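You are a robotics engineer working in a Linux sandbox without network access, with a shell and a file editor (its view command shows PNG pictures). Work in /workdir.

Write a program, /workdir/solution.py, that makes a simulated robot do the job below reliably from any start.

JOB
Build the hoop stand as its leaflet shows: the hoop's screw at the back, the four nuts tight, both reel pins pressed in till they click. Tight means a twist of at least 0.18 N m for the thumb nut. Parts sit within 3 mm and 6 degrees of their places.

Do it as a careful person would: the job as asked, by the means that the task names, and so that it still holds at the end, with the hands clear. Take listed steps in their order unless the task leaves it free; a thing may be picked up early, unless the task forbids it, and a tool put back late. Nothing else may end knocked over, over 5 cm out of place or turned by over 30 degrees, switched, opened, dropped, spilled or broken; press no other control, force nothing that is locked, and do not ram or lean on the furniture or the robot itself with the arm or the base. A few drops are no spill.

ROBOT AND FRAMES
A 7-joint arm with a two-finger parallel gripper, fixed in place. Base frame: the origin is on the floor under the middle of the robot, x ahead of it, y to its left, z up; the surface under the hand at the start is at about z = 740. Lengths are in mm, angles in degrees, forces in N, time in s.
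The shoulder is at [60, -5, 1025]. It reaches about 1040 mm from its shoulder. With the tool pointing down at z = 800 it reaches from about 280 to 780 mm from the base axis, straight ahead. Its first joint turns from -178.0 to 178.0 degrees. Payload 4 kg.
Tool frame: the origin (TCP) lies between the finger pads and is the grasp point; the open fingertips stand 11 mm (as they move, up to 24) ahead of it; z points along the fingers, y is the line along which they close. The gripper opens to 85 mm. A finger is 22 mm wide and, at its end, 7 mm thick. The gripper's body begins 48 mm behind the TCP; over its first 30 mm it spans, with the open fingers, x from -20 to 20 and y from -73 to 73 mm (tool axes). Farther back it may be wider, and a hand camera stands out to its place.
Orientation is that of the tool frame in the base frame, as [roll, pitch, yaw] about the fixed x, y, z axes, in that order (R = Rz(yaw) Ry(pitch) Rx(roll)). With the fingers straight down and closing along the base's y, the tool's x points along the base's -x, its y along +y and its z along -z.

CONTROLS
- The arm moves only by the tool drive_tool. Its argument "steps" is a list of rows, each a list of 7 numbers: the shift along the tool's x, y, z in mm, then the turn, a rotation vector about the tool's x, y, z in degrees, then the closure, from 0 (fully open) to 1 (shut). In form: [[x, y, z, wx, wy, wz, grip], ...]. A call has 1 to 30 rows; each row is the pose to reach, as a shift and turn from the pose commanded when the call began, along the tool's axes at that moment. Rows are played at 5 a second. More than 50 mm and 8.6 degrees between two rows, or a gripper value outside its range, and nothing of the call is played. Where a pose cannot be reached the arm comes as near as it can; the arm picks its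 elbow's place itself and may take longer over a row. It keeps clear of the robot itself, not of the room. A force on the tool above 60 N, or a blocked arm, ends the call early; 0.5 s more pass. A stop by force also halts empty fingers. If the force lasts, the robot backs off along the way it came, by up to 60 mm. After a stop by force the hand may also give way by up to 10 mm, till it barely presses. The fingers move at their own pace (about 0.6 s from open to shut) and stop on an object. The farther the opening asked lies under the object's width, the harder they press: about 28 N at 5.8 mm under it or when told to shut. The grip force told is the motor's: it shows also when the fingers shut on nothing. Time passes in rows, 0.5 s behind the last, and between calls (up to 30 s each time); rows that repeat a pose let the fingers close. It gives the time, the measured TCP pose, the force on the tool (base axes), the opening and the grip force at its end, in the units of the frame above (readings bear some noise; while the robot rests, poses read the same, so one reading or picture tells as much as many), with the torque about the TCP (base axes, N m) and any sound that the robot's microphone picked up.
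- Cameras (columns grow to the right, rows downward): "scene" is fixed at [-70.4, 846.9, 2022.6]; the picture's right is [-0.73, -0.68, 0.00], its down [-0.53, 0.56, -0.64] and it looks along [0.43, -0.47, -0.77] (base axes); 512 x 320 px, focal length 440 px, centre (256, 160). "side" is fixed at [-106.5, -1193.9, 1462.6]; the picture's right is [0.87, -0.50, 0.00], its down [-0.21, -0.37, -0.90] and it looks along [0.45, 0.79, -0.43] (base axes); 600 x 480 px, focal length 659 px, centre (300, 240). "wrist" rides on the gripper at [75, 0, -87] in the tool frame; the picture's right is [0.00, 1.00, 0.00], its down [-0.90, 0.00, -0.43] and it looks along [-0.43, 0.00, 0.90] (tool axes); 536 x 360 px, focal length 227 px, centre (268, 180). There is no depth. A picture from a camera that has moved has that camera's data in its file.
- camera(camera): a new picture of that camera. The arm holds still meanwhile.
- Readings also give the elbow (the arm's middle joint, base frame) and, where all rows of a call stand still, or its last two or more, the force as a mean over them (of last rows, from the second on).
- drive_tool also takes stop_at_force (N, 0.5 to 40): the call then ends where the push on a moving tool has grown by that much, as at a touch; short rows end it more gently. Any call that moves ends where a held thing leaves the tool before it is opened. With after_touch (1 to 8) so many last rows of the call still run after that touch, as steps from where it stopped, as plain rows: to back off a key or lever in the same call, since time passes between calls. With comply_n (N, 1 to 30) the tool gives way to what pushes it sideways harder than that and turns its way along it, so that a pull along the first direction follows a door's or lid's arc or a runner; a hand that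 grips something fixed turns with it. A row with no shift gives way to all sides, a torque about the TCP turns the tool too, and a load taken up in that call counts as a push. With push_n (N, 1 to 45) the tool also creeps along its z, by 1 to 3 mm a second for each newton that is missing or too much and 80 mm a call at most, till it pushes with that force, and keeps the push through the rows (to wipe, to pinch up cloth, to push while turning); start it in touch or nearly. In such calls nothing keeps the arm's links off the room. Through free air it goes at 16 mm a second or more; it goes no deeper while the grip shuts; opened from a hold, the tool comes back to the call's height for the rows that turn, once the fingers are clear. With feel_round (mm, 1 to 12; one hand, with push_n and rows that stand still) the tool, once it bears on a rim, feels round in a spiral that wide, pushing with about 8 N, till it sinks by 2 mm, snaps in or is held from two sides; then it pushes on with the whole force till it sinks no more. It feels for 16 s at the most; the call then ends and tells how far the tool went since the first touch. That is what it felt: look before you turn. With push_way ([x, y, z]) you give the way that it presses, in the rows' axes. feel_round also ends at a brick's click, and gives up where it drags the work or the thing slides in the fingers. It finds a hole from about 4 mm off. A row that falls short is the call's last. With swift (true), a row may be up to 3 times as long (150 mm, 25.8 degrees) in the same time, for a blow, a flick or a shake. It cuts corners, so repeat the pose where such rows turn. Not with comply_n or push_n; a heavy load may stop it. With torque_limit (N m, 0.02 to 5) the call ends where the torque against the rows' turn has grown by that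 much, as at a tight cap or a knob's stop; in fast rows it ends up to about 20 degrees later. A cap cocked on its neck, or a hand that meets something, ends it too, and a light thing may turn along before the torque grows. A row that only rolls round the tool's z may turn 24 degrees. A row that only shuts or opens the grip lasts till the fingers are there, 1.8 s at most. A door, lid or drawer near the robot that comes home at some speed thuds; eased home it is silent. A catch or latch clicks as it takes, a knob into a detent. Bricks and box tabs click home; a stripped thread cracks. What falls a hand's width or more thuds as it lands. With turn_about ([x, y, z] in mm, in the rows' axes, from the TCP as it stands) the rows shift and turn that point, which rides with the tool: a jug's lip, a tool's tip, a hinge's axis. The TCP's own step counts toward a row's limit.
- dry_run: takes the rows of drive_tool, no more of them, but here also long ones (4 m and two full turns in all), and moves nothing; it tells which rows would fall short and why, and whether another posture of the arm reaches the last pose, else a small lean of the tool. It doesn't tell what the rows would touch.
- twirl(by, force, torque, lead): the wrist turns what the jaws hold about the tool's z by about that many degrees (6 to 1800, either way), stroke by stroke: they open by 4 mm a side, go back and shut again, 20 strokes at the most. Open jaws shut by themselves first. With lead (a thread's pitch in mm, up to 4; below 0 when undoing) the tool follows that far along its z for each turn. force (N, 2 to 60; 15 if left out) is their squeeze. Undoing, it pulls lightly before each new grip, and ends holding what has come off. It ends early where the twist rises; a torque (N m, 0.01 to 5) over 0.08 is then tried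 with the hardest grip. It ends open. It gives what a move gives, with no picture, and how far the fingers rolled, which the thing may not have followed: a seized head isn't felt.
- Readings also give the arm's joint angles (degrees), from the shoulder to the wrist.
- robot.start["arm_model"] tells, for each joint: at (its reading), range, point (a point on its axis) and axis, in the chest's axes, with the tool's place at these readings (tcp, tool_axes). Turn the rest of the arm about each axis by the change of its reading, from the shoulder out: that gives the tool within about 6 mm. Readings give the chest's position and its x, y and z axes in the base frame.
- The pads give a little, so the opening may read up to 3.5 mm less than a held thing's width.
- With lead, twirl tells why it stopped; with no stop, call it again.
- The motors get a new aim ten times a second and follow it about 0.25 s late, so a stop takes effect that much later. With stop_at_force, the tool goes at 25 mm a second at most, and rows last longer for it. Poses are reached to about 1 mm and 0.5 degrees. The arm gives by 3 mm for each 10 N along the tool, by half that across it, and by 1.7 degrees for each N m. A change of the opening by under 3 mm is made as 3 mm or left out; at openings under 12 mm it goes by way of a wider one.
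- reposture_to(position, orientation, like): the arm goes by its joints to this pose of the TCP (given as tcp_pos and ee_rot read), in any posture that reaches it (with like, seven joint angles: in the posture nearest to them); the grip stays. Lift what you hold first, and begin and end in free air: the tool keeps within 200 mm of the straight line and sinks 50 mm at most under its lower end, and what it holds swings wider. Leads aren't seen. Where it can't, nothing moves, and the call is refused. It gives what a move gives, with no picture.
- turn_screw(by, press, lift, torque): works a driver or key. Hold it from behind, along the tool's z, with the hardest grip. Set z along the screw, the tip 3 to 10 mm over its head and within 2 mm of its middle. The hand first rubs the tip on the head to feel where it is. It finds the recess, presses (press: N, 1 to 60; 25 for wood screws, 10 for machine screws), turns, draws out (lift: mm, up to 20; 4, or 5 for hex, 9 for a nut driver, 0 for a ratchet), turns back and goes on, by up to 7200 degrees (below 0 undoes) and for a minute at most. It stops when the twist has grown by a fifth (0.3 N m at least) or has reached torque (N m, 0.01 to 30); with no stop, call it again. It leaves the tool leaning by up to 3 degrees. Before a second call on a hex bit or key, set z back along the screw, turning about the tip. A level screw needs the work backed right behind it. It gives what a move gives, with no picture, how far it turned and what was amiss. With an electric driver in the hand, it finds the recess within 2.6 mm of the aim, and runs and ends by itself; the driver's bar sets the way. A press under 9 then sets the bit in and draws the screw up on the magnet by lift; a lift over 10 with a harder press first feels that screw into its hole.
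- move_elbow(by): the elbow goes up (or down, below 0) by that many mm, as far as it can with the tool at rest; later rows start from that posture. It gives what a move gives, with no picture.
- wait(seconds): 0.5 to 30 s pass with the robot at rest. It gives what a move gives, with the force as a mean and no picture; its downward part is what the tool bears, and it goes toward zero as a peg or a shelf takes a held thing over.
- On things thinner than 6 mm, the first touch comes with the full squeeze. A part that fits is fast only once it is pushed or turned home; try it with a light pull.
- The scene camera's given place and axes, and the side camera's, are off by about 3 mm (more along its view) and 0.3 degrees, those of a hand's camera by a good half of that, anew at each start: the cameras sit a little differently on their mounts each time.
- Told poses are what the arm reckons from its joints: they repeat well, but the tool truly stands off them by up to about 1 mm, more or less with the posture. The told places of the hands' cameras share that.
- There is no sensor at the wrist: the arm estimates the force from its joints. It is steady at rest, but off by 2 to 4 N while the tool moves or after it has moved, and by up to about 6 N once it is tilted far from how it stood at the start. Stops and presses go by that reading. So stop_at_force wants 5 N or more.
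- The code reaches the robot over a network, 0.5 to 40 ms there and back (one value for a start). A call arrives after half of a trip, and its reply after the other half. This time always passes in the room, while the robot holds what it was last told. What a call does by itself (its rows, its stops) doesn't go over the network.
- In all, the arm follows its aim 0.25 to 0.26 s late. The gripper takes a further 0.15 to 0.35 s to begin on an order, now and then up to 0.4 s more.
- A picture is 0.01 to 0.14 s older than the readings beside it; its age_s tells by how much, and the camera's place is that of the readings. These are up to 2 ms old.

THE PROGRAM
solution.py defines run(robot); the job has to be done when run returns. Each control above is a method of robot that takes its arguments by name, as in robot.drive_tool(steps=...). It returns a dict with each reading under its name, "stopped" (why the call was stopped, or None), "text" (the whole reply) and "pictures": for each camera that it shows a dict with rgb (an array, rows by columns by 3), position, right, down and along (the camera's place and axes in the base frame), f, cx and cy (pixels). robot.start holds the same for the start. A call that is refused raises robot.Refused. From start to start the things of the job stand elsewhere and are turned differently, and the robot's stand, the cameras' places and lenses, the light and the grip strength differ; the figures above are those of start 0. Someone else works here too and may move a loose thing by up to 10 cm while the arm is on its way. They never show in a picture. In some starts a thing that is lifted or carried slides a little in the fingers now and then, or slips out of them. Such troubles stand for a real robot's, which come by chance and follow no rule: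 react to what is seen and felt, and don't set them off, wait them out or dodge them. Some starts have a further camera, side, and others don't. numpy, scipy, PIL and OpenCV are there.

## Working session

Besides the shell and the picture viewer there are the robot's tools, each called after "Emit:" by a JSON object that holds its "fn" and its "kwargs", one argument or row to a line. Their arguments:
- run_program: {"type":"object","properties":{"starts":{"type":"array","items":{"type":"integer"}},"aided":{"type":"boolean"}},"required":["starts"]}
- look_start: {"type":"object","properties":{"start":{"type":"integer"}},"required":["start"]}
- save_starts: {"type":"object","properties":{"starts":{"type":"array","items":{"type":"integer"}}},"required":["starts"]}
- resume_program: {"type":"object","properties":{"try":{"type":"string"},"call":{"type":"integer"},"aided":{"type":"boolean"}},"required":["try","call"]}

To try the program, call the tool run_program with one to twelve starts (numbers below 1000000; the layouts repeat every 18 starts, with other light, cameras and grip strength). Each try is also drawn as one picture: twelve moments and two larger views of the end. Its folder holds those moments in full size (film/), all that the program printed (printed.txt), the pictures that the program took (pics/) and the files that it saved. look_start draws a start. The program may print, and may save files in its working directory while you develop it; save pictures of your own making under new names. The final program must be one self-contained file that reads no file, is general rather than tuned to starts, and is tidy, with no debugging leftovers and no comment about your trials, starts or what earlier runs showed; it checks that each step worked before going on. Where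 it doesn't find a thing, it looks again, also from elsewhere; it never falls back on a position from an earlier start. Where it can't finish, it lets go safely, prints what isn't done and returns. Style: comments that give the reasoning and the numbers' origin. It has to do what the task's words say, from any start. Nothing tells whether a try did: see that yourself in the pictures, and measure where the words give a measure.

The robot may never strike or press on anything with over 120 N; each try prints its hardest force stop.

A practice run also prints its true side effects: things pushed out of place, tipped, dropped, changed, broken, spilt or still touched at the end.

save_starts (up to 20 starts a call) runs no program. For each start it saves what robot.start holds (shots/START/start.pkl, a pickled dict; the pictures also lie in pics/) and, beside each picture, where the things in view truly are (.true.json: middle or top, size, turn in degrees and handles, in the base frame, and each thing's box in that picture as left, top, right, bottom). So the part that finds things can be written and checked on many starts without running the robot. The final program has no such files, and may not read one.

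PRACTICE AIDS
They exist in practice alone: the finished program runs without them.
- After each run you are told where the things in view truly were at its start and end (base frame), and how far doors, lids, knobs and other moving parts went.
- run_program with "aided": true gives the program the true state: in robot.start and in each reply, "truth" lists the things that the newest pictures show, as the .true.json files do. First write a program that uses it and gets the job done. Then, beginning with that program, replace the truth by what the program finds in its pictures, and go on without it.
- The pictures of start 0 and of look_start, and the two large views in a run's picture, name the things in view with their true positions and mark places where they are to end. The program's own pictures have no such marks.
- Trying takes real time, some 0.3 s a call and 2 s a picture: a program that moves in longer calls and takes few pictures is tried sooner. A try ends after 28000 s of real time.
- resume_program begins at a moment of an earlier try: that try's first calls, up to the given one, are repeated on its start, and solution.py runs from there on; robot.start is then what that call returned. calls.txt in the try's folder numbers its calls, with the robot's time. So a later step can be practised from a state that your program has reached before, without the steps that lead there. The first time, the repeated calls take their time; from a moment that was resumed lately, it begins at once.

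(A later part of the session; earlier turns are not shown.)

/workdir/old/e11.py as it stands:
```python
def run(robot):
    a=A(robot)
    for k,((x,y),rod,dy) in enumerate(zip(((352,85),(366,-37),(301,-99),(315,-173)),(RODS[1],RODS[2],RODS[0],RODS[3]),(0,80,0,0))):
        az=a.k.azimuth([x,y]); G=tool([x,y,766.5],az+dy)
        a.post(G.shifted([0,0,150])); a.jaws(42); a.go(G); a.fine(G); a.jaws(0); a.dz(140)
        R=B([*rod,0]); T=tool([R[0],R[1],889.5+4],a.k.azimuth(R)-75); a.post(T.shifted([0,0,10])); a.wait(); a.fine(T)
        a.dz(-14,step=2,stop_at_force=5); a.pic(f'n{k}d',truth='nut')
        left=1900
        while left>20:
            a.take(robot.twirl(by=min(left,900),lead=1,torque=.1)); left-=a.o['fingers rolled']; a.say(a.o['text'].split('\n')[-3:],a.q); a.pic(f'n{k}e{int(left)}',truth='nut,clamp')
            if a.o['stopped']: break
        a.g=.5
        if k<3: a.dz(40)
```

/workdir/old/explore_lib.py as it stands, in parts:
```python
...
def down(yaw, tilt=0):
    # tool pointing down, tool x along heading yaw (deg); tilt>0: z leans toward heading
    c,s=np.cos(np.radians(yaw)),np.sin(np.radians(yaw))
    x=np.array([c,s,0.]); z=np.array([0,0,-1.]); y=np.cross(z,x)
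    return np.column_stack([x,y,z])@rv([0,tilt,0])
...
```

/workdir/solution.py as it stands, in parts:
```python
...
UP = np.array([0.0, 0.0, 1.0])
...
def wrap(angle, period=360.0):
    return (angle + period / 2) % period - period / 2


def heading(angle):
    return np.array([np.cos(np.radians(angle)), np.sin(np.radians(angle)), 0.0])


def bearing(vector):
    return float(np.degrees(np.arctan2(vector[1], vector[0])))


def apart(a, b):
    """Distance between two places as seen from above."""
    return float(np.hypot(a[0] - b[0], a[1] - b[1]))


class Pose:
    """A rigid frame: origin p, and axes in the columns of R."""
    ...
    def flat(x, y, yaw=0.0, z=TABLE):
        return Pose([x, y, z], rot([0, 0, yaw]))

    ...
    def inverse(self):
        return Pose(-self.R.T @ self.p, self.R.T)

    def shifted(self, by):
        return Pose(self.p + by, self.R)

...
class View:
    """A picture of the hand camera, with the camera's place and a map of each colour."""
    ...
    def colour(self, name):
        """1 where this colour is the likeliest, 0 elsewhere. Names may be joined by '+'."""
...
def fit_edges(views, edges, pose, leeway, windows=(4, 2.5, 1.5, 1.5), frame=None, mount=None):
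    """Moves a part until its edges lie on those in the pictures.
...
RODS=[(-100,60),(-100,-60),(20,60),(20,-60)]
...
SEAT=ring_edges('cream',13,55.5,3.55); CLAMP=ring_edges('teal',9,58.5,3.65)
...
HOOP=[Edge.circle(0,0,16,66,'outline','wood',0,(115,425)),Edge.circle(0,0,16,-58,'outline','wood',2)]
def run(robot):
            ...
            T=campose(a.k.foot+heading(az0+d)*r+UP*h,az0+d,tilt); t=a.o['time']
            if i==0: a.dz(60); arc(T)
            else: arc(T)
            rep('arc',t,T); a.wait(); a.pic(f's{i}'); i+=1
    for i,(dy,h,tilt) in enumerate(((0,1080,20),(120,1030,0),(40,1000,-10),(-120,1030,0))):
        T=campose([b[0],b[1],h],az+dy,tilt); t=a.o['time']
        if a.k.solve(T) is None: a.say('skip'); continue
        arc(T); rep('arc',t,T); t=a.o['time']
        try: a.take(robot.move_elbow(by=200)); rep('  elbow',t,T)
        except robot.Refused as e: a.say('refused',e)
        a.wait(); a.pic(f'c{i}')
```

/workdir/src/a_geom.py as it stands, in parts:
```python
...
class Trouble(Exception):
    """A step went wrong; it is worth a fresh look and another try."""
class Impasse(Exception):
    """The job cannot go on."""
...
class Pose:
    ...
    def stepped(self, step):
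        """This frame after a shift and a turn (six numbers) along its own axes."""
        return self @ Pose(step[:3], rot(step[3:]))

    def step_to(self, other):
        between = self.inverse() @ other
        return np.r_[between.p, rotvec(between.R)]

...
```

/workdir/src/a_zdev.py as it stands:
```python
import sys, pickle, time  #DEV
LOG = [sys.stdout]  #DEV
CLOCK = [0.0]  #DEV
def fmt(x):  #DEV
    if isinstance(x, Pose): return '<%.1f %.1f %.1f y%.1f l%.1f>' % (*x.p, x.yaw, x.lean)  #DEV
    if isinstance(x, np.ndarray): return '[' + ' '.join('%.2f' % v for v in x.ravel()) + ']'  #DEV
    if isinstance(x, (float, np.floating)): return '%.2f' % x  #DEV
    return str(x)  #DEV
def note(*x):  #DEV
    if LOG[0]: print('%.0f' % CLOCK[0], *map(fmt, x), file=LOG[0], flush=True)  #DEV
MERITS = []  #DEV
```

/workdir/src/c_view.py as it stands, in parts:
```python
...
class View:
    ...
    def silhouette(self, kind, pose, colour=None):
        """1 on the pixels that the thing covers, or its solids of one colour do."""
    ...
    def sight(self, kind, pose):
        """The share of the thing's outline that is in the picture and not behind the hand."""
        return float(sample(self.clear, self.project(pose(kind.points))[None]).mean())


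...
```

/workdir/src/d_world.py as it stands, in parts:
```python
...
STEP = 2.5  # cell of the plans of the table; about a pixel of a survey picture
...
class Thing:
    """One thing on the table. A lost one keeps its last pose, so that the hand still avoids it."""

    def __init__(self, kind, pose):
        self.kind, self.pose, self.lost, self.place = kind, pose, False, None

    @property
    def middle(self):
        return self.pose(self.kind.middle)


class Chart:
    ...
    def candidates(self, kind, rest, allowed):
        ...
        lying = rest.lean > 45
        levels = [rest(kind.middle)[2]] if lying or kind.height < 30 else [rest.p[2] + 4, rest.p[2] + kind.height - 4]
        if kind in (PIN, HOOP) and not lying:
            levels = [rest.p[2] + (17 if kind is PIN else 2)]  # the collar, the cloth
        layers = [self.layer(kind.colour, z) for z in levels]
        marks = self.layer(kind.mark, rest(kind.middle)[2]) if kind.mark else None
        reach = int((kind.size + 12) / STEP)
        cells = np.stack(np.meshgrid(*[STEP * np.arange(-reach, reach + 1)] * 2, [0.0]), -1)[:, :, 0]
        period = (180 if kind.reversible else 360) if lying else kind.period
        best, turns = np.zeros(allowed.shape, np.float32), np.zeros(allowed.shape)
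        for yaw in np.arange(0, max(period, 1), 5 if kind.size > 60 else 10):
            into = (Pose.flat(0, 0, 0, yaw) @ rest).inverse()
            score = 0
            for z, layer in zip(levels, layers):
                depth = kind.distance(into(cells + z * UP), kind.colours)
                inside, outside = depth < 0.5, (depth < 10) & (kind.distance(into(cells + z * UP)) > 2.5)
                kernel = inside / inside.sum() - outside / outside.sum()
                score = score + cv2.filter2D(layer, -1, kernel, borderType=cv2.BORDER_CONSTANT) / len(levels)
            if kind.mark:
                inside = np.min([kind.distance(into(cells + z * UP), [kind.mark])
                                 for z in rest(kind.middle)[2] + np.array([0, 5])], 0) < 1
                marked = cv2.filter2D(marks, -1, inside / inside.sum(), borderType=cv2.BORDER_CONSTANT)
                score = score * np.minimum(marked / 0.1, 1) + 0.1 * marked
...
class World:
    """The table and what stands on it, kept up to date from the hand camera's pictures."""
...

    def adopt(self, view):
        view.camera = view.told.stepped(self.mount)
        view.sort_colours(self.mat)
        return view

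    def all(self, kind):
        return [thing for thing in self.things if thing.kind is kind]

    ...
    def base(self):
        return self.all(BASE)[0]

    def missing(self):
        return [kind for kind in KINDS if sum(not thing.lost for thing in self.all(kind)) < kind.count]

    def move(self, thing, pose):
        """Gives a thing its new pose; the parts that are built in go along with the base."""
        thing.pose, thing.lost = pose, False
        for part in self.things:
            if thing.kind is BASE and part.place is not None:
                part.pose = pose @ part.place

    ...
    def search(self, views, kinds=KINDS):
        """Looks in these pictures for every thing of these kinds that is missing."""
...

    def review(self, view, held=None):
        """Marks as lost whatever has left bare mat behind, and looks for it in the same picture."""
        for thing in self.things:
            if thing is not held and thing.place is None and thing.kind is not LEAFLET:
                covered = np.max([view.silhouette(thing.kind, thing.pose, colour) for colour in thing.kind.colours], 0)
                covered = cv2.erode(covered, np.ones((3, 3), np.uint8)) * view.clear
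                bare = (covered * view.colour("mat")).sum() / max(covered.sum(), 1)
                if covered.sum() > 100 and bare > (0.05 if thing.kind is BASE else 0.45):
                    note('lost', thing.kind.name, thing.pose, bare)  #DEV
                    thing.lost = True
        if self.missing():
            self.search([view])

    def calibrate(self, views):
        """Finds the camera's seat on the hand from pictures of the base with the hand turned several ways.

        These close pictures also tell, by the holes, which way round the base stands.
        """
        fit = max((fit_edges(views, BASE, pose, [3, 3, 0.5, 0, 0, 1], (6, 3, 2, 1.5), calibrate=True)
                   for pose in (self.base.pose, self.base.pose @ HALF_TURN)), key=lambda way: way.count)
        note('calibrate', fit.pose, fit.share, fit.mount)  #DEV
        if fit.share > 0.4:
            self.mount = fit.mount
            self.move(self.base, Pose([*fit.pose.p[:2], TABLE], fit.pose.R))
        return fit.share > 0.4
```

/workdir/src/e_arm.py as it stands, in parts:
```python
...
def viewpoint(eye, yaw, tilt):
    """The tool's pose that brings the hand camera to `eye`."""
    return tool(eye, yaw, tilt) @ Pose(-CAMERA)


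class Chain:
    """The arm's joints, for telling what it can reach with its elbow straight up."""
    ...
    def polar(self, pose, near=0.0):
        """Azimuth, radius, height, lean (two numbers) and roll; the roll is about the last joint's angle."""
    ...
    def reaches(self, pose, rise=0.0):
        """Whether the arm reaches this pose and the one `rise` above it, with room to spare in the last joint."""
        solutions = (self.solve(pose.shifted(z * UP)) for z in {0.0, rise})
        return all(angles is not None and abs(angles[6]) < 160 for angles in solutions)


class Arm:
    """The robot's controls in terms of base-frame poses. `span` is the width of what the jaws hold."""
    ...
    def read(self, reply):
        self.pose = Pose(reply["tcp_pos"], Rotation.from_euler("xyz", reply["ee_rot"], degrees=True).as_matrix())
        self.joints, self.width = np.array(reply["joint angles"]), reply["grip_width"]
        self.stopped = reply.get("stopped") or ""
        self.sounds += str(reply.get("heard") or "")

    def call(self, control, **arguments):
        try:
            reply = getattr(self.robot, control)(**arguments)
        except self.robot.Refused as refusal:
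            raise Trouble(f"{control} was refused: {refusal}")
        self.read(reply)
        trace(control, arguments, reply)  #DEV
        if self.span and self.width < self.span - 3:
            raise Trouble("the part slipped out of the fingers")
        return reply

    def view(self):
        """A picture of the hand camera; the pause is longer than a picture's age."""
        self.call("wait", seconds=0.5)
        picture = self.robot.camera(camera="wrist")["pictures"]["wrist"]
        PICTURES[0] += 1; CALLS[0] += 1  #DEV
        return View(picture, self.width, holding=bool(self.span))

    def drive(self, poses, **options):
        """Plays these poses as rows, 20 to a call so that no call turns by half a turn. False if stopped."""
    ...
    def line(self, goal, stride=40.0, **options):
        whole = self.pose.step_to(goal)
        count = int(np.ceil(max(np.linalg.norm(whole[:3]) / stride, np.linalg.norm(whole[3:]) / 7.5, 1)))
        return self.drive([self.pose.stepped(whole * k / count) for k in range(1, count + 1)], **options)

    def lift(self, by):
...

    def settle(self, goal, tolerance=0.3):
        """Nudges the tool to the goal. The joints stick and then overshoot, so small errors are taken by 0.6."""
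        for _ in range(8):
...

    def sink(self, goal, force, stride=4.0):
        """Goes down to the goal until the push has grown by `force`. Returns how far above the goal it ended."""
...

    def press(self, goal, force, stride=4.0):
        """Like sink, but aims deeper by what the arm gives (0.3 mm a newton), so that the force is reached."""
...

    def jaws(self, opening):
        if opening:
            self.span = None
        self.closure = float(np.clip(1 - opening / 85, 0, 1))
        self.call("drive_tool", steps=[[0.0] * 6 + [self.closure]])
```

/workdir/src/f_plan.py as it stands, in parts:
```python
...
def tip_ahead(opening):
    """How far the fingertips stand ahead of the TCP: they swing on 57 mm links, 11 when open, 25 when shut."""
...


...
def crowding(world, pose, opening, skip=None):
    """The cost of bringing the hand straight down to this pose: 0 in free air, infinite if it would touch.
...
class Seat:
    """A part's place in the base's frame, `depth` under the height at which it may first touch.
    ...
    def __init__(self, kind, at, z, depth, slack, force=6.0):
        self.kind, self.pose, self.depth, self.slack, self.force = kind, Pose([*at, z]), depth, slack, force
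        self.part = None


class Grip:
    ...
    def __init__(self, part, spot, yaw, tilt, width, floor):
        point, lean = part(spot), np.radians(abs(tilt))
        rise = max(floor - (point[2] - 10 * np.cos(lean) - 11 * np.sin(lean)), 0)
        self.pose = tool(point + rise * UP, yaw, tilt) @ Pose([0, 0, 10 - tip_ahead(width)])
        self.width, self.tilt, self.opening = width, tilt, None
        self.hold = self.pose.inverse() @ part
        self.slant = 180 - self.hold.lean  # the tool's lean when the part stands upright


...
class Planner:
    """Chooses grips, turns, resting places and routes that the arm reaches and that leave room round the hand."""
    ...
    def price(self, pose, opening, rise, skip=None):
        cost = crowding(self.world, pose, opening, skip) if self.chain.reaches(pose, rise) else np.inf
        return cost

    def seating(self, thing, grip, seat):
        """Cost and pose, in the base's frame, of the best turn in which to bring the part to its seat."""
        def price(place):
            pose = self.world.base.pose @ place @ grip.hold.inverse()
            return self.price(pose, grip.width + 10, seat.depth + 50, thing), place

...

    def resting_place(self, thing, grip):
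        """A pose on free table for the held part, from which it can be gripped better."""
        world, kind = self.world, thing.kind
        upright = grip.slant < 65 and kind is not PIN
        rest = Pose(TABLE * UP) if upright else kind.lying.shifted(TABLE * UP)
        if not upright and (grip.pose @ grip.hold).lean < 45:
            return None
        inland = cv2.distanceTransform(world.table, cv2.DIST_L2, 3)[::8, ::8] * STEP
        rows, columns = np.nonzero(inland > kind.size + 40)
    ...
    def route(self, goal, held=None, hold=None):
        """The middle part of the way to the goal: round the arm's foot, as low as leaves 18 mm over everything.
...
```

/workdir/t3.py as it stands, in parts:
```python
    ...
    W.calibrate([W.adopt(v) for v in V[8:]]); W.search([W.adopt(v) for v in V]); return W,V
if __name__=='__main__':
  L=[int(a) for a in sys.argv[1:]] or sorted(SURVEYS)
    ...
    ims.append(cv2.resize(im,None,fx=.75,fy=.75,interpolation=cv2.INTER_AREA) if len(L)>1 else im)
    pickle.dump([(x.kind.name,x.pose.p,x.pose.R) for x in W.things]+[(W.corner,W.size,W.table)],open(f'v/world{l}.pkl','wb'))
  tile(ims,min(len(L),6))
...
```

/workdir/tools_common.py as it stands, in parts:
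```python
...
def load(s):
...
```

```bash
cd /workdir && python - <<'E'
s=open('src/d_world.py').read()
s=s.replace("""        period = (180 if kind.reversible else 360) if lying else kind.period
        best, turns = np.zeros(allowed.shape, np.float32), np.zeros(allowed.shape)
        for yaw in np.arange(0, max(period, 1), 5 if kind.size > 60 else 10):
""","""        period = (180 if kind.reversible else 360) if lying else kind.period
        yaws = np.arange(0, max(period, 1), 5 if kind.size > 60 else 10)
        if kind is LEAFLET:  # it faces the robot
            yaws = yaws[heading(yaws + 90)[:, :2] @ (self.corner + STEP * np.array(self.size) / 2) > 0]
        best, turns = np.zeros(allowed.shape, np.float32), np.zeros(allowed.shape)
        for yaw in yaws:
""")
a=s.index("    def review(self, view, held=None):"); b=s.index("    def calibrate(self, views):")
s=s[:a]+'''    def refit(self, view, thing):
        """Measures a thing again in one close picture; False if its edges aren't there."""
        kind, pose = thing.kind, thing.pose
        turn = 6.0 if kind.period or pose.lean > 45 else 0.0
        fit = fit_edges([view], kind, pose, [1.5, 1.5, 0, 0, 0, turn / 4], (3, 2, 1.5))
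        # Wider searches must do clearly better. Only its small screw tells the hoop's turn.
        for yaw in (0, 10, -10, 20, -20) if kind is HOOP else (0,):
            wide = fit_edges([view], kind, pose @ Pose.flat(0, 0, 0, yaw), [5, 5, 0, 0, 0, turn], (10, 5, 2.5, 1.5))
            if wide.count > fit.count + (4 if kind is HOOP else 0.15 * fit.count):
                fit = wide
        note('  refit', kind.name, fit.share, fit.count, fit.pose.p - pose.p, wrap(fit.pose.yaw - pose.yaw))  #DEV
        good = fit.count >= 12 and fit.share > (0.3 if kind is BASE else 0.45)
        if good:
            self.move(thing, fit.pose)
        return good

    def review(self, view, target=None, held=None):
        """Measures the near things again, marks as lost what has left bare mat behind, and looks for it.

        The target counts as lost unless its edges are found.
        """
        for thing in self.things:
            kind = thing.kind
            if thing is held or thing.lost or kind is LEAFLET or (thing.place is not None and thing is not target):
                continue
            near = np.linalg.norm(thing.middle - view.camera.p) < 250 + kind.size and view.sight(kind, thing.pose) > 0.5
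            if (near or thing is target or kind is BASE and apart(thing.middle, view.camera.p) < 250) and self.refit(view, thing):
                continue
            covered = np.max([view.silhouette(kind, thing.pose, colour) for colour in kind.colours], 0)
            covered = cv2.erode(covered, np.ones((3, 3), np.uint8)) * view.clear
            bare = (covered * view.colour("mat")).sum() / max(covered.sum(), 1)
            thing.lost = thing is target or (covered.sum() > 100 and bare > (0.08 if kind is BASE else 0.5))
            if thing.lost: note('lost', kind.name, thing.pose, bare)  #DEV
        kinds = [kind for kind in self.missing() if kind is not LEAFLET]
        if kinds:
            self.search([view], kinds)

'''+s[b:]
s=s.replace("""    def adopt(self, view):""","""    @property
    def centre(self):
        return self.corner + STEP * np.mean(np.nonzero(self.table), 1)[::-1]

    def adopt(self, view):""")
open('src/d_world.py','w').write(s)

s=open('src/f_plan.py').read()
s=s.replace("""        cost = crowding(self.world, pose, opening, skip) if self.chain.reaches(pose, rise) else np.inf
        return cost
""","""        return crowding(self.world, pose, opening, skip) if self.chain.reaches(pose, rise) else np.inf
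""").replace("seat.depth + 50","seat.depth + 75")
s=s.replace("""    def resting_place(self""","""    def lookout(self, grip):
        \"\"\"The grip's pose drawn back along the fingers, which brings the part to the picture's middle.\"\"\"
        poses = [grip.pose @ Pose([0, 0, -back]) for back in (65, 90, 120, 160)]
        return next((pose for pose in poses if self.price(pose, grip.opening, 60) < 0.5), grip.pose.shifted(80 * UP))

    def resting_place(self""")
open('src/f_plan.py','w').write(s)
E
cat > src/g_job.py <<'E'


# ---------------------------------------------------------------- the job

TIGHT = 0.26  # N m asked of the wrist; the task wants 0.18, and the rest covers the error of its estimate


def seats():
    """The leaflet's steps. Heights over the table: base 22, pillars 77, seat ring 86, hoop 102, rods 123.

    A nut sinks 6 onto its stud before the thread takes it; a pin's stub is 10 long and tight in its hole.
    """
    return ([Seat(PILLAR, rod, 22, 101, 15) for rod in RODS]
            + [Seat(SEAT, MIDDLE, 77, 46, 15), Seat(HOOP, MIDDLE, 86, 6, 2.2), Seat(CLAMP, MIDDLE, 102, 21, 6)]
            + [Seat(NUT, rod, 117, 6, 2.2) for rod in RODS]
            + [Seat(PIN, hole, 12, 10, 7, force=12) for hole in (BACK_HOLE, MIDDLE_HOLE)]
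            + [Seat(GREEN, MIDDLE_HOLE, 32, 50, 12), Seat(PURPLE, BACK_HOLE, 32, 50, 12), Seat(CUSHION, RECESS, 12, 10, 5)])


class Job:
    """The steps of the work. While a part is `held`, `hold` is its latest measured pose in the tool frame."""

    def __init__(self, robot):
        self.arm, self.seats, self.scene = Arm(robot), seats(), View(robot.start["pictures"]["scene"])
        self.world = self.planner = self.front = self.held = self.grip = self.hold = None

    # -------- moving and looking

    def travel(self, goal):
        """Straight up, over, and straight down to the goal."""
        arm = self.arm
        poses = self.planner.route(goal, self.held, self.hold)
        note('travel', goal.p, 'top', max(pose.p[2] for pose in poses))  #DEV
        free = arm.pose.gap(poses[0])[0] < 1 or arm.line(poses[0])
        if abs(arm.joints[2]) > 30:  # the elbow has sagged to one side
            arm.call("move_elbow", by=200)
        free = free and arm.drive(poses[:0:-2][::-1])
        if free and arm.pose.gap(poses[-1])[0] > 8:
            arm.call("move_elbow", by=200)
            free = arm.line(poses[-1])
        if not free or arm.pose.gap(poses[-1])[0] > 8 or (poses[-1].gap(goal)[0] > 1 and not arm.line(goal)):
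            raise Trouble("the arm did not get to its pose")

    def look(self, target=None):
        view = self.world.adopt(self.arm.view())
        note('look', PICTURES[0], self.arm.pose.p)  #DEV
        if self.held:
            self.held.pose = self.arm.pose @ self.hold
        snapshot(self)  #DEV
        self.world.review(view, target, self.held)
        return view

    def views_from(self, poses):
        views = []
        for pose in poses:
            if self.planner.price(pose, 85, 0) < 0.1:
                self.travel(pose)
                views.append(self.arm.view())
        return views

    def sweep(self):
        """Pictures of the whole table, from two arcs that pass over the leaflet."""
        arcs = ((440, 1180, 10, (55, 20, -20, -55)), (700, 1200, 20, (-50, -17, 17, 50)))
        return self.views_from(
            viewpoint(self.arm.chain.foot + radius * heading(self.front + turn) + height * UP, self.front + turn, tilt)
            for radius, height, tilt, turns in arcs for turn in turns)

    def circle(self, place):
        """Closer pictures of one place, with the hand turned four ways."""
        foot = self.arm.chain.foot
        azimuth = bearing(place - foot)
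        eye = foot + np.clip(apart(place, foot), 380, 680) * heading(azimuth)
        return self.views_from(viewpoint(eye + height * UP, azimuth + turn, tilt)
                               for turn, height, tilt in ((0, 1080, 20), (120, 1030, 0), (40, 1000, -10), (-120, 1030, 0)))

    def survey(self):
        """Finds the table in the scene camera's picture and all else with the hand camera."""
        self.planner = Planner(self.arm, World([self.scene]))
        self.front = bearing(self.planner.world.centre - self.arm.chain.foot[:2])
        self.arm.jaws(85)
        self.arm.lift(max(1090 - self.arm.pose.p[2], 0))
        views = self.sweep()
        self.world = self.planner.world = world = World(views)
        world.search(views, [BASE, LEAFLET])
        if not world.all(BASE):
            raise Trouble("the stand's base is not in sight")
        close = [world.adopt(view) for view in self.circle(world.base.pose.p)]
        if not world.calibrate(close):
            raise Trouble("the stand's base could not be measured")
        world.search([world.adopt(view) for view in views + close])

    def find(self, kind):
        """The loose things of a kind, nearest first. If none is known, looks where one was, then everywhere."""
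        def loose():
            return [thing for thing in world.all(kind) if not thing.lost and thing.place is None]

        world = self.world
        places = [thing.pose.p for thing in world.all(kind) if thing.lost][:1]
        corners = [self.arm.chain.foot + radius * heading(self.front + turn) for turn in (45, 0, -45) for radius in (380, 680)]
        for place in places + [None] + corners:
            if loose():
                break
            self.arm.jaws(85)
            views = [world.adopt(view) for view in (self.sweep() if place is None else self.circle(place))]
            note('find', kind.name, place, PICTURES[0])  #DEV
            for view in views:
                world.notice_losses(view)
            world.search(views)
        if not loose():
            raise Impasse(f"a {kind.name} is not to be found")
        return sorted(loose(), key=lambda thing: apart(thing.pose.p, self.arm.chain.foot))

    # -------- taking and putting down

    def approach(self, thing, grip, seat=None):
        """Brings the open jaws round a thing after a close look at it; returns the grip as it is then."""
        arm = self.arm
        for _ in range(4):
            arm.jaws(grip.opening)
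            self.travel(self.planner.lookout(grip))
            self.look(thing)
            if thing.lost:
                raise Trouble(f"the {thing.kind.name} is not where it was")
            planned, grip = grip, self.planner.grip(thing, seat, steady=True)
            if grip is None:
                raise Trouble(f"there is no room to grip the {thing.kind.name}")
            note('grip', thing.kind.name, thing.pose, grip.pose.p, 'yaw', bearing(grip.pose.R[:, 1]) + 90, 'tilt', grip.tilt, 'w', grip.width, grip.opening, 'slant', grip.slant)  #DEV
            if np.less(planned.pose.gap(grip.pose), (15, 25)).all():
                break
        if grip.opening != planned.opening:
            arm.jaws(grip.opening)
        hover = grip.pose.shifted(45 * UP)
        if not np.less(arm.pose.gap(hover), (25, 8)).all():
            self.travel(hover)
        arm.settle(hover, 0.7)
        # The force estimate drifts in motion, so only a second stop is taken as a touch.
        if arm.sink(grip.pose, 7) > 2 and arm.sink(grip.pose, 7) > 2:
            arm.lift(45)
            raise Trouble(f"the fingers met something beside the {thing.kind.name}")
        arm.settle(grip.pose, 0.4)
        return grip

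    def take(self, thing, grip, seat=None):
        arm = self.arm
        grip = self.approach(thing, grip, seat)
        arm.jaws(0)
        if not -4.5 < arm.width - grip.width < 4:
            self.let_go(grip.opening)
            raise Trouble(f"the jaws did not shut on the {thing.kind.name}")
        # The jaws centre the part between them; the tool's other errors stay.
        grip.hold = grip.hold.shifted(-grip.pose.inverse()(arm.pose.p) * [1, 0, 1])
        self.held, self.grip, self.hold, arm.span = thing, grip, grip.hold, arm.width
        thing.place = None

    def let_go(self, opening):
        self.arm.jaws(min(opening, 85))
        self.held = None
        self.arm.lift(75)

    def gauge(self, view):
        """Measures the held part in the fingers: as it was gripped, unless a slide between the pads fits far better."""
        tcp, kind = self.arm.pose, self.held.kind
        pads = tcp @ Pose([0, 0, tip_ahead(self.arm.width) - 10])
        firm, slid = (fit_edges([view], kind, tcp @ self.grip.hold, leeway, windows, pads, lenient=True) for leeway, windows in (
            ([1.0, 0.2, 0.3, 0.3, 0.7, 1.0], (4, 2.5, 1.5, 1.5)), ([4, 0.3, 6, 0.5, 8, 1.5], (16, 10, 6, 3, 1.5, 1.5))))
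        note('  gauge', kind.name, 'firm', firm.share, firm.count, (tcp @ self.grip.hold).step_to(firm.pose), 'slid', slid.share, slid.count, (tcp @ self.grip.hold).step_to(slid.pose))  #DEV
        if slid.count > 1.2 * firm.count + 3:
            self.grip.hold = self.hold = tcp.inverse() @ slid.pose
        elif firm.share > 0.3:
            self.hold = tcp.inverse() @ firm.pose

    def aim(self, place, height):
        """Brings the held part `height` over place(), by pictures. Returns the tool's pose with the part there."""
        goal = place() @ self.hold.inverse()
        for _ in range(4):
            high = goal.shifted((height + 14) * UP)
            if not np.less(self.arm.pose.gap(high), (20, 12)).all():
                self.travel(high)
            else:
                self.arm.settle(high, 1.0)
            self.gauge(self.look())
            if self.world.base.lost:
                raise Trouble("the stand's base is not where it was")
            before, goal = goal, place() @ self.hold.inverse()
            if np.less(before.gap(goal), (2.5, 2.5)).all():
                break
        self.arm.settle(goal.shifted(height * UP))
        return goal

    def put_down(self):
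        """Sets the held part on free table, or failing that back where it was taken."""
        thing, grip = self.held, self.grip
        pose = self.planner.resting_place(thing, grip) or grip.part
        note('put down', thing.kind.name, pose)  #DEV
        self.arm.press(self.aim(lambda: pose, 10), 5, stride=3)
        thing.pose = pose
        self.let_go(grip.width + 12)

    # -------- building in

    def feel_in(self, seat, goal, pitch, probes):
        """Lowers the part; where it catches, lifts it a little and tries the next point of a sunflower spiral."""
        arm, level, misses = self.arm, np.inf, 0
        while misses < probes:
            left = arm.press(Pose([*arm.pose.p[:2], goal.p[2]], goal.R), seat.force)
            note('  probe', left, (arm.pose.p - goal.p)[:2])  #DEV
            if left < seat.slack:
                return True
            if left < level - 3:
                centre, level, misses = arm.pose.p, left, 0
            misses += 1
            arm.lift(3)
            aside = centre + pitch * np.sqrt(misses) * heading(137.5 * misses)
            arm.settle(Pose([*aside[:2], arm.pose.p[2]], goal.R), 0.35)
        arm.line(goal.shifted((seat.depth + 12) * UP))
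        return False

    def insert(self, seat, place):
        thing, arm = self.held, self.arm
        arm.sounds = ""
        for pitch, probes in ((0.55, 9), (0.75, 16)):
            goal = self.aim(lambda: self.world.base.pose @ place, seat.depth + 6)
            if self.feel_in(seat, goal, pitch, probes):
                break
        else:
            raise Trouble(f"the {thing.kind.name} would not go in")
        if thing.kind is PIN:  # it clicks at about 15 N
            left = arm.press(Pose([*arm.pose.p[:2], goal.p[2]], goal.R), 24, stride=2)
            note('  pressed', left, arm.sounds)  #DEV
        seat.part, seat.done = thing, thing.kind is not NUT and (thing.kind is not PIN or "snap" in arm.sounds)
        thing.place, thing.pose = place, self.world.base.pose @ place
        self.let_go(self.grip.width + 10)

    def fill(self, seat):
        """Fetches a part and builds it in. One that can't be gripped as its seat needs is first set down elsewhere."""
        kind = seat.kind
        for _ in range(4):
            if seat.part:
                return self.confirm(seat)
            self.find(BASE)
            thing, grip = next(((thing, grip) for thing in self.find(kind)
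                                for grip in [self.planner.grip(thing, seat)] if grip), (None, None))
            if grip is None:
                raise Trouble(f"there is no room to grip a {kind.name}")
            self.take(thing, grip, seat)
            place = self.planner.seating(thing, self.grip, seat)[1] if self.grip.slant <= kind.tilt else None
            if place:
                self.insert(seat, place)
            else:
                self.put_down()
        raise Trouble(f"no grip on the {kind.name} suits its place")

    def confirm(self, seat):
        """Checks in a picture that the part sits in its place."""
        thing, view = seat.part, self.look()
        fit = fit_edges([view], thing.kind, thing.pose, [1.5, 1.5, 1.5, 1, 1, 3], (6, 3, 1.5, 1.5), lenient=True)
        note('CONFIRM', thing.kind.name, fit.share, fit.count, thing.pose.step_to(fit.pose))  #DEV

    def reach_for(self, seat):
        """Brings the open jaws, upright, round a part that is built in."""
        self.find(BASE)
        seat.part.lost = False
        grip = self.planner.grip(seat.part)
        if grip is None:
            raise Trouble(f"there is no room to grip the {seat.kind.name}")
        return self.approach(seat.part, grip)

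    def screw(self, seat, most):
        """Turns a nut (pitch 1) until it is tight, by `most` degrees at most. Returns how far the fingers rolled."""
        arm, turned = self.arm, 0.0
        self.reach_for(seat)
        seat.done = False
        while not seat.done and turned < most - 30:
            reply = arm.call("twirl", by=min(most - turned, 900), lead=1, torque=TIGHT)
            turned += reply["fingers rolled"]
            seat.done = "torque asked" in arm.stopped
            if arm.stopped and not seat.done:
                break
        place = seat.part.place
        place.p[2] = max(place.p[2] - turned / 360, 111)
        seat.part.pose = self.world.base.pose @ place
        reason = arm.stopped
        self.let_go(45)
        note('SCREW', turned, seat.done, reason)  #DEV
        if reason and not seat.done:
            raise Trouble(f"a nut could not be turned: {reason}")
        return turned

    def tighten(self, nuts):
        """Goes round the nuts crosswise until none of them gives any more."""
        for _ in range(4):
            turns = [self.persist(self.screw, seat, 2900) for seat in nuts]
            if max(turns) < 90 and all(seat.done for seat in nuts):
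                return
        raise Impasse("the nuts do not stay tight")

    def click(self, seat):
        """Presses a pin that has not clicked yet again, harder and with the hand upright."""
        grip = self.reach_for(seat)
        self.arm.jaws(0)
        self.arm.sounds = ""
        self.arm.press(grip.pose.shifted(-4 * UP), 34, stride=2)
        seat.done = "snap" in self.arm.sounds
        self.let_go(grip.opening)
        if not seat.done:
            raise Trouble("a reel pin did not click")

    # -------- the whole

    def recover(self):
        """Empties the hand after a mishap. A part that slipped out is no longer an obstacle where it hung."""
        if self.held and self.arm.span:
            self.arm.call("wait", seconds=1.0)
            self.put_down()
        elif self.held:
            self.held.pose, self.held.lost, self.held = Pose(self.arm.pose.p * [1, 1, 0]), True, None

    def persist(self, step, *arguments):
        """Does a step, and after a mishap does it again."""
        for _ in range(8):
            try:
                self.recover()
                return step(*arguments)
            except Trouble as trouble:
                print(f"Trying again: {trouble}.")
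                note('TROUBLE', trouble)  #DEV
        raise Impasse("the same step keeps failing")

    def build(self):
        self.persist(self.survey)
        nuts = [seat for seat in self.seats if seat.kind is NUT]
        for index, seat in enumerate(self.seats):
            if index in SKIP: continue  #DEV
            note('STEP', index, seat.kind.name, 'call', CALLS[0])  #DEV
            self.persist(self.fill, seat)
            if seat.kind is NUT:
                if 'twirl' in SKIP: seat.done = True; continue  #DEV
                # A nut meets the clamp ring after about 2050 degrees. Tightened alone it would tip
                # the ring, so the first is only run down.
                self.persist(self.screw, seat, 1800 if seat is nuts[0] else 2900)
                if seat is nuts[-1]:
                    self.tighten(nuts)
            elif not seat.done:
                self.persist(self.click, seat)

    def withdraw(self):
        """Sets down what is held and takes the hand clear."""
        self.recover()
        if self.world:
            self.travel(viewpoint(self.arm.chain.foot + 440 * heading(self.front) + 1130 * UP, self.front, 20))


def run(robot):
    LOG[0] = open('log.txt', 'w')  #DEV
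    job = Job(robot)
    try:
        job.build()
    except Impasse as impasse:
        print(f"Stopped: {impasse}.")
    try:
        job.withdraw()
    except (Trouble, Impasse) as trouble:
        print(f"The hand could not be taken clear: {trouble}.")
    undone = [seat.kind.name for seat in job.seats if not seat.done]
    print("Not done: " + ", ".join(undone) + "." if undone else "The hoop stand is built.")
    note('END', CALLS[0]); pickle.dump(SNAPS, open('snaps.pkl', 'wb'))  #DEV
E
python - <<'E'
s=open('/workdir/src/d_world.py').read()
a=s.index("    def review(self, view, target=None, held=None):"); b=s.index("    def calibrate(self, views):")
s=s[:a]+'''    def notice_losses(self, view, sure=()):
        """Marks as lost the loose things that have left bare mat behind."""
        for thing in self.things:
            kind = thing.kind
            if not (thing.lost or thing in sure or kind is LEAFLET) and thing.place is None:
                covered = np.max([view.silhouette(kind, thing.pose, colour) for colour in kind.colours], 0)
                covered = cv2.erode(covered, np.ones((3, 3), np.uint8)) * view.clear
                bare = (covered * view.colour("mat")).sum() / max(covered.sum(), 1)
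                thing.lost = covered.sum() > 100 and bare > (0.08 if kind is BASE else 0.5)
                if thing.lost: note('lost', kind.name, thing.pose, bare)  #DEV

    def review(self, view, target=None, held=None):
        """Brings the near things up to date from one picture. The target is lost unless its edges are found."""
        def near(thing):
            if thing.kind is BASE:
                return apart(thing.middle, view.camera.p) < 250
            return (thing.place is None and thing.kind is not LEAFLET and view.sight(thing.kind, thing.pose) > 0.5
                    and np.linalg.norm(thing.middle - view.camera.p) < 250 + thing.kind.size)

        sure = [thing for thing in self.things
                if thing is held or not thing.lost and (thing is target or near(thing)) and self.refit(view, thing)]
        self.notice_losses(view, sure)
        if target and target not in sure:
            target.lost = True
        kinds = [kind for kind in self.missing() if kind is not LEAFLET]
        if kinds:
            self.search([view], kinds)

'''+s[b:]
open('/workdir/src/d_world.py','w').write(s)
s=open('/workdir/src/f_plan.py').read()
s=s.replace("        self.part = None\n","        self.part, self.done = None, False\n")
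s=s.replace("self.width, self.tilt, self.opening = width, tilt, None","self.part, self.width, self.tilt, self.opening = part, width, tilt, None")
open('/workdir/src/f_plan.py','w').write(s)
s=open('/workdir/src/e_arm.py').read()
s=s.replace("""            raise Trouble("the part slipped""","""            self.span = None
            raise Trouble("the part slipped""")
open('/workdir/src/e_arm.py','w').write(s)
E
cat >> src/a_zdev.py <<'E'
PICTURES, CALLS, SNAPS, SKIP = [0], [0], {}, set()  #DEV
def trace(control, arguments, reply):  #DEV
    CLOCK[0] = reply['time']; CALLS[0] += 1  #DEV
    options = {k: v for k, v in arguments.items() if k != 'steps'}  #DEV
    if control != 'wait': note('      .', CALLS[0], control[:5], len(arguments.get('steps', '')), options or '', reply['tcp_pos'], reply['ee_rot'], 'F', reply['wrist_force'], 'w', reply['grip_width'], 'j3,7', reply['joint angles'][2], reply['joint angles'][6], (reply['stopped'] or '')[:70], reply.get('heard') or '', reply.get('fingers rolled', ''))  #DEV
def snapshot(job):  #DEV
    SNAPS[PICTURES[0]] = dict(tcp=(job.arm.pose.p, job.arm.pose.R), w=job.arm.width, mount=job.world.mount, mat=job.world.mat, held=job.held and job.held.kind.name, hold=job.held and (job.grip.hold.p, job.grip.hold.R),  #DEV
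        things=[(t.kind.name, t.pose.p, t.pose.R, t.lost, t.place is not None) for t in job.world.things])  #DEV
E
cat > mk.sh <<'E'
#!/bin/bash
# mk.sh final | mk.sh 'python set expr for SKIP'
cd /workdir
if [ "$1" = final ]; then cat src/*.py | grep -v '#DEV$' > solution.py
else cat src/*.py > solution.py; echo "SKIP.update(${1:-()})" >> solution.py; fi
python -c "import ast;ast.parse(open('solution.py').read())" && wc -l solution.py
E
cat > /tmp/x.py <<'E'
import sys; sys.path.insert(0,'/workdir')
from dev import *
out=[]
for d in sorted(glob.glob('shots/*')):
    S=pickle.load(open(d+'/start.pkl','rb')); W=World([View(S['pictures']['scene'])]); ch=Chain(S)
    T=json.load(open(glob.glob(d+'/**/*scene*.true.json',recursive=True)[0]))
    T=T if isinstance(T,list) else T.get('things',T)
    b=[t for t in T if 'base' in t['name']]
    out.append((int(d.split('/')[1]),round(bearing(W.centre-ch.foot[:2])-bearing(np.array(b[0]['centre'])-ch.foot)) if b else None,round(S['tcp_pos'][2])))
print(out)
E
python /tmp/x.py
```

```text
[(0, 3, 1068), (1, 0, 1077), (10, -3, 1088), (100, -4, 1021), (101, 2, 993), (102, -4, 1093), (103, 2, 1033), (104, 2, 1022), (105, -1, 1035), (106, -1, 1030), (107, -1, 1038), (108, 0, 1057), (109, 0, 992), (11, 2, 983), (110, 1, 1075), (111, 5, 1012), (112, -1, 1090), (113, -4, 996), (114, -2, 1061), (115, 0, 1038), (116, -3, 1032), (117, -5, 1086), (118, -4, 1050), (119, 0, 1078), (12, -4, 1040), (120, -3, 1048), (121, 1, 1027), (122, -1, 1008), (123, -3, 986), (124, -3, 1076), (125, -1, 1066), (126, -1, 995), (127, 0, 1021), (128, 2, 1066), (129, 2, 1044), (13, 2, 990), (130, -1, 1042), (131, -5, 994), (132, 3, 1023), (133, -5, 1049), (134, -5, 1036), (135, -4, 1077), (136, -3, 993), (137, 2, 1016), (138, -6, 988), (139, 1, 1029), (14, 1, 994),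 (15, -6, 1004), (16, 4, 1007), (17, 3, 1086), (2, -1, 1026), (3, 0, 1084), (4, 1, 1004), (5, -12, 1038), (6, 1, 1029), (7, -3, 1053), (8, -5, 1010), (9, -3, 1014)]
```

```bash
cd /workdir && cat > mock.py <<'E'
from dev import *
import sys
class Refused(Exception): pass
class Mock:
    Refused=Refused
    def __init__(s,l):
        s.start=pickle.load(open(f'shots/{l}/start.pkl','rb')); s.ch=Chain(s.start)
        s.pose=Pose(s.start['tcp_pos'],Rotation.from_euler('xyz',s.start['ee_rot'],degrees=True).as_matrix()); s.w=85; s.t=0; s.j7=s.start['joint angles'][6]; s.job=None; s.turn={}
    def reply(s,stopped=None,**kw):
        s.j7=s.ch.polar(s.pose,s.j7)[5]
        return dict(time=s.t,tcp_pos=np.round(s.pose.p,1).tolist(),ee_rot=Rotation.from_matrix(s.pose.R).as_euler('xyz',degrees=True).round(1).tolist(),wrist_force=0,grip_width=s.w,stopped=stopped,**{'joint angles':[0]*6+[round(s.j7)]},**kw)
    def drive_tool(s,steps,stop_at_force=None):
        p0=s.pose; heard=None
        for r in steps:
            P=p0.stepped(np.array(r[:6])); d,a=s.pose.gap(P); assert d<=50 and a<=8.6,(d,a); s.pose=P; s.t+=.2
            s.j7=s.ch.polar(s.pose,s.j7)[5]
            if abs(s.j7)>176: print('j7!',s.j7)
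        s.t+=.5
        if stop_at_force and s.job.held: s.pose=s.pose.shifted((2+.35*stop_at_force)*UP); heard='snap'
        g=steps[-1][6]
        if g<1: s.w=85*(1-g)
        elif not s.job.held: s.w=LAST[0].width
        return s.reply(heard=heard)
    def wait(s,seconds): s.t+=seconds; return s.reply()
    def twirl(s,by,lead,torque):
        k=tuple(np.round(s.pose.p[:2]/20)); t=s.turn.get(k,0); d=min(by,2050-t); s.turn[k]=t+d; s.t+=d/13+10
        return s.reply('the torque asked for' if d<by else None,**{'fingers rolled':d})
LAST=[None]
def go(l):
    r=Mock(l); job=r.job=Job(r); D=pickle.load(open(f'v/world{l}.pkl','rb')); K={k.name:k for k in KINDS}
    W=World.__new__(World); W.corner,W.size,W.table=D[-1]; W.things=[Thing(K[n],Pose(p,R)) for n,p,R in D[:-1]]
    job.world=W; job.planner=Planner(job.arm,W); job.front=bearing(W.centre-job.arm.chain.foot[:2])
    job.survey=lambda:None; job.look=lambda t=None:None; job.gauge=job.confirm=lambda v:None
    ap=job.approach; out=[]
    def approach(thing,grip,seat=None):
        g=LAST[0]=ap(thing,grip,seat)
        c=crowding(W,g.pose,g.opening)
        if seat and (g.tilt or c>.5 or g.slant>3): out.append('%s t%d s%d w%d o%d c%.1f'%(thing.kind.name.split()[0 if thing.kind is not PIN else 1],g.tilt,g.slant,g.width,g.opening,c))
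        return g
    job.approach=approach; pd=job.put_down
    def put_down(): out.append('PARK'); pd()
    job.put_down=put_down; t0=time.time()
    try: job.build(); job.withdraw()
    except Impasse as e: print('IMPASSE',e)
    print(l,'%.0fs robot, %.0fs cpu'%(r.t,time.time()-t0),'; '.join(out),flush=True)
if __name__=='__main__':
    L=[int(a) for a in sys.argv[1:]]; LOG[0]=open('/tmp/mock%d.log'%L[0],'w')
    for l in L: go(l)
E
sed -i 's/^  for k in KINDS: print.*//' t3.py; export OMP_NUM_THREADS=1 OPENBLAS_NUM_THREADS=1; (python t3.py 0 1 2 3 4 5 6 7 > /tmp/a.txt &  python t3.py 8 9 10 11 12 13 14 17 > /tmp/b.txt; wait); cut -c1-60 /tmp/a.txt /tmp/b.txt; time python mock.py 4
```

```text
0 16s [] [] [0.7  1.2  0.73 0.12 0.02 0.07]
1 16s [] [('hoop', [2.7, -1.2, 0.0]), ('pincushion', [3.0, -
2 23s [] [] [ 1.48 -0.15 -1.23 -0.03 -0.1  -0.04]
3 16s [] [] [-0.32 -0.04  1.18  0.07 -0.06 -0.03]
4 16s [] [] [-0.62  0.09 -2.75  0.04  0.08 -0.22]
5 16s [] [('seat ring', [2.6, 0.1, 0.0]), ('pillar', [2.5, 0
6 16s [] [] [-0.33  1.33 -0.09  0.1  -0.06 -0.01]
7 17s [] [('hoop', [0.7, -13.0, 0.0])] [ 0.61  0.13 -3.17 -0
8 16s [] [] [ 1.06 -1.76  0.93  0.11 -0.12 -0.03]
9 17s [] [('green reel', [2.8, 0.0, 0.0])] [ 1.25 -1.22 -3.9
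10 16s [] [] [ 1.12 -1.33 -0.23 -0.01  0.06 -0.22]
11 24s [] [] [ 0.76 -1.8   2.21  0.12 -0.05 -0.05]
12 16s [] [('seat ring', [3.0, -0.0, 0.0]), ('pillar', [2.7,
13 16s [] [] [-0.44 -0.51  0.18  0.15 -0.07 -0.06]
14 24s [] [] [ 0.57 -0.1   0.54 -0.08 -0.13 -0.11]
17 22s [] [] [ 0.08  1.09 -0.81  0.05  0.04 -0.05]
4 1211s robot, 9s cpu pillar t10 s10 w24 o44 c0.1; pillar t10 s10 w24 o44 c0.1; pin t0 s96 w6 o26 c0.1; PARK; pin t50 s47 w6 o26 c0.1; green t10 s10 w32 o52 c0.1; pincushion t-10 s10 w44 o64 c0.1
real	0m9.795s
user	0m9.631s
sys	0m0.047s
```

```bash
cd /workdir && export OMP_NUM_THREADS=1 OPENBLAS_NUM_THREADS=1; (python mock.py 0 1 2 3 5 6 7 > /tmp/a.txt 2>&1 &  python mock.py 8 9 10 11 12 13 14 17 > /tmp/b.txt 2>&1; wait); cat /tmp/a.txt /tmp/b.txt; grep -h "travel" /tmp/mock0.log /tmp/mock8.log | awk '{print int($NF/25)*25}' | sort -n | uniq -c | tr '\n' ' '
```

```text
0 1250s robot, 12s cpu clamp t20 s19 w15 o35 c0.1; thumb t-10 s10 w25 o45 c0.1; PARK; pin t0 s96 w6 o26 c0.6; PARK; pin t50 s47 w6 o26 c0.1; pin t50 s47 w6 o26 c0.1; green t10 s10 w32 o52 c0.1; pincushion t10 s10 w44 o64 c0.3
1 1252s robot, 9s cpu pin t0 s96 w6 o26 c0.2; PARK; pin t0 s96 w18 o38 c0.1; PARK; pin t50 s47 w6 o26 c0.1; pin t50 s47 w6 o26 c0.1; green t20 s19 w32 o52 c0.1; pincushion t-10 s10 w44 o64 c0.1
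j7! 180.2867632687642
j7! 177.47995093005377
Trying again: there is no room to grip a reel pin.
Trying again: there is no room to grip a reel pin.
Trying again: there is no room to grip a reel pin.
Trying again: there is no room to grip a reel pin.
Trying again: there is no room to grip a reel pin.
Trying again: there is no room to grip a reel pin.
Trying again: there is no room to grip a reel pin.
Trying again: there is no room to grip a reel pin.
IMPASSE the same step keeps failing
2 1155s robot, 6s cpu pillar t10 s10 w24 o44 c0.1; pillar t10 s10 w24 o44 c0.1; pillar t10 s10 w24 o44 c0.1; pin t0 s96 w6 o26 c0.1; PARK; pin t50 s47 w6 o26 c0.1
Traceback (most recent call last):
  File "/workdir/mock.py", line 48, in <module>
    for l in L: go(l)
                ~~^^^
  File "/workdir/mock.py", line 43, in go
    try: job.build(); job.withdraw()
         ~~~~~~~~~^^
  File "/workdir/src/g_job.py", line 335, in build
    self.persist(self.fill, seat)
    ~~~~~~~~~~~~^^^^^^^^^^^^^^^^^
  File "/workdir/src/g_job.py", line 323, in persist
    return step(*arguments)
  File "/workdir/src/g_job.py", line 248, in fill
    self.insert(seat, place)
    ~~~~~~~~~~~^^^^^^^^^^^^^
  File "/workdir/src/g_job.py", line 222, in insert
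    goal = self.aim(lambda: self.world.base.pose @ place, seat.depth + 6)
  File "/workdir/src/g_job.py", line 178, in aim
    self.travel(high)
    ~~~~~~~~~~~^^^^^^
  File "/workdir/src/g_job.py", line 32, in travel
    poses = self.planner.route(goal, self.held, self.hold)
  File "/workdir/src/f_plan.py", line 205, in route
    and all(distance.min() > 18 for distance in self.world.distances(swept[swept[:, 2] < TABLE + 300], held))
        ~~~^^^^^^^^^^^^^^^^^^^^^^^^^^^^^^^^^^^^^^^^^^^^^^^^^^^^^^^^^^^^^^^^^^^^^^^^^^^^^^^^^^^^^^^^^^^^^^^^^^
  File "/workdir/src/f_plan.py", line 205, in <genexpr>
    and all(distance.min() > 18 for distance in self.world.distances(swept[swept[:, 2] < TABLE + 300], held))
                                                ~~~~~~~~~~~~~~~~~~~~^^^^^^^^^^^^^^^^^^^^^^^^^^^^^^^^^^^^^^^^
  File "/workdir/src/d_world.py", line 138, in distances
    low, high = points.min(0) - 30, points.max(0) + 30
                ~~~~~~~~~~^^^
ValueError: zero-size array to reduction operation minimum which has no identity
8 1262s robot, 9s cpu pillar t10 s10 w24 o44 c0.1; pillar t20 s19 w24 o44 c0.1; PARK; pillar t32 s32 w24 o44 c0.1; PARK; pin t0 s96 w18 o38 c0.3; PARK; pin t0 s96 w70 o85 c0.7; PARK; pin t50 s47 w6 o26 c0.1; pin t50 s47 w6 o26 c0.1; pincushion t10 s10 w44 o64 c0.1
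9 1268s robot, 10s cpu pillar t10 s10 w24 o44 c0.1; pillar t20 s19 w24 o44 c0.1; PARK; pillar t20 s19 w24 o44 c0.1; PARK; pin t0 s96 w6 o26 c0.4; PARK; pin t0 s96 w70 o85 c0.3; PARK; pin t50 s47 w6 o26 c0.1; pin t50 s47 w6 o26 c0.1; green t10 s10 w32 o52 c0.1; pincushion t-10 s10 w44 o64 c0.1
10 1245s robot, 10s cpu pillar t20 s19 w24 o44 c0.1; PARK; pin t0 s96 w6 o26 c0.1; PARK; pin t0 s96 w6 o26 c0.1; PARK; pin t50 s47 w6 o26 c0.1; pin t50 s47 w6 o26 c0.1; green t10 s10 w32 o52 c0.1; pincushion t-10 s10 w44 o64 c0.1
11 1232s robot, 9s cpu clamp t20 s19 w15 o35 c0.1; pin t0 s96 w6 o26 c0.1; PARK; pin t50 s47 w6 o26 c0.1; pin t0 s96 w70 o85 c0.3; PARK; pin t50 s47 w6 o26 c0.1; pincushion t-10 s10 w44 o64 c0.1
12 1241s robot, 9s cpu pillar t10 s10 w24 o44 c0.1; pillar t32 s32 w24 o44 c0.1; PARK; pillar t50 s50 w24 o44 c0.1; PARK; pin t0 s96 w18 o38 c0.1; PARK; pin t50 s47 w6 o26 c0.1; pincushion t10 s10 w44 o64 c0.1
13 1233s robot, 14s cpu pillar t25 s25 w24 o44 c0.1; PARK; pin t0 s96 w18 o38 c1.1; PARK; pin t50 s47 w6 o26 c0.1; green t10 s10 w32 o52 c0.1; pincushion t10 s10 w44 o64 c0.2
Traceback (most recent call last):
  File "/workdir/mock.py", line 48, in <module>
    for l in L: go(l)
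                ~~^^^
  File "/workdir/mock.py", line 43, in go
    try: job.build(); job.withdraw()
         ~~~~~~~~~^^
  File "/workdir/src/g_job.py", line 335, in build
    self.persist(self.fill, seat)
    ~~~~~~~~~~~~^^^^^^^^^^^^^^^^^
  File "/workdir/src/g_job.py", line 323, in persist
    return step(*arguments)
  File "/workdir/src/g_job.py", line 248, in fill
    self.insert(seat, place)
    ~~~~~~~~~~~^^^^^^^^^^^^^
  File "/workdir/src/g_job.py", line 222, in insert
    goal = self.aim(lambda: self.world.base.pose @ place, seat.depth + 6)
  File "/workdir/src/g_job.py", line 178, in aim
    self.travel(high)
    ~~~~~~~~~~~^^^^^^
  File "/workdir/src/g_job.py", line 32, in travel
    poses = self.planner.route(goal, self.held, self.hold)
  File "/workdir/src/f_plan.py", line 205, in route
    and all(distance.min() > 18 for distance in self.world.distances(swept[swept[:, 2] < TABLE + 300], held))
        ~~~^^^^^^^^^^^^^^^^^^^^^^^^^^^^^^^^^^^^^^^^^^^^^^^^^^^^^^^^^^^^^^^^^^^^^^^^^^^^^^^^^^^^^^^^^^^^^^^^^^
  File "/workdir/src/f_plan.py", line 205, in <genexpr>
    and all(distance.min() > 18 for distance in self.world.distances(swept[swept[:, 2] < TABLE + 300], held))
                                                ~~~~~~~~~~~~~~~~~~~~^^^^^^^^^^^^^^^^^^^^^^^^^^^^^^^^^^^^^^^^
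  File "/workdir/src/d_world.py", line 138, in distances
    low, high = points.min(0) - 30, points.max(0) + 30
                ~~~~~~~~~~^^^
ValueError: zero-size array to reduction operation minimum which has no identity
      3 775      28 800      37 825      27 850      42 875     107 900      87 925     144 950       3 975      10 1000       2 1025       1 1050       3 1075 
```

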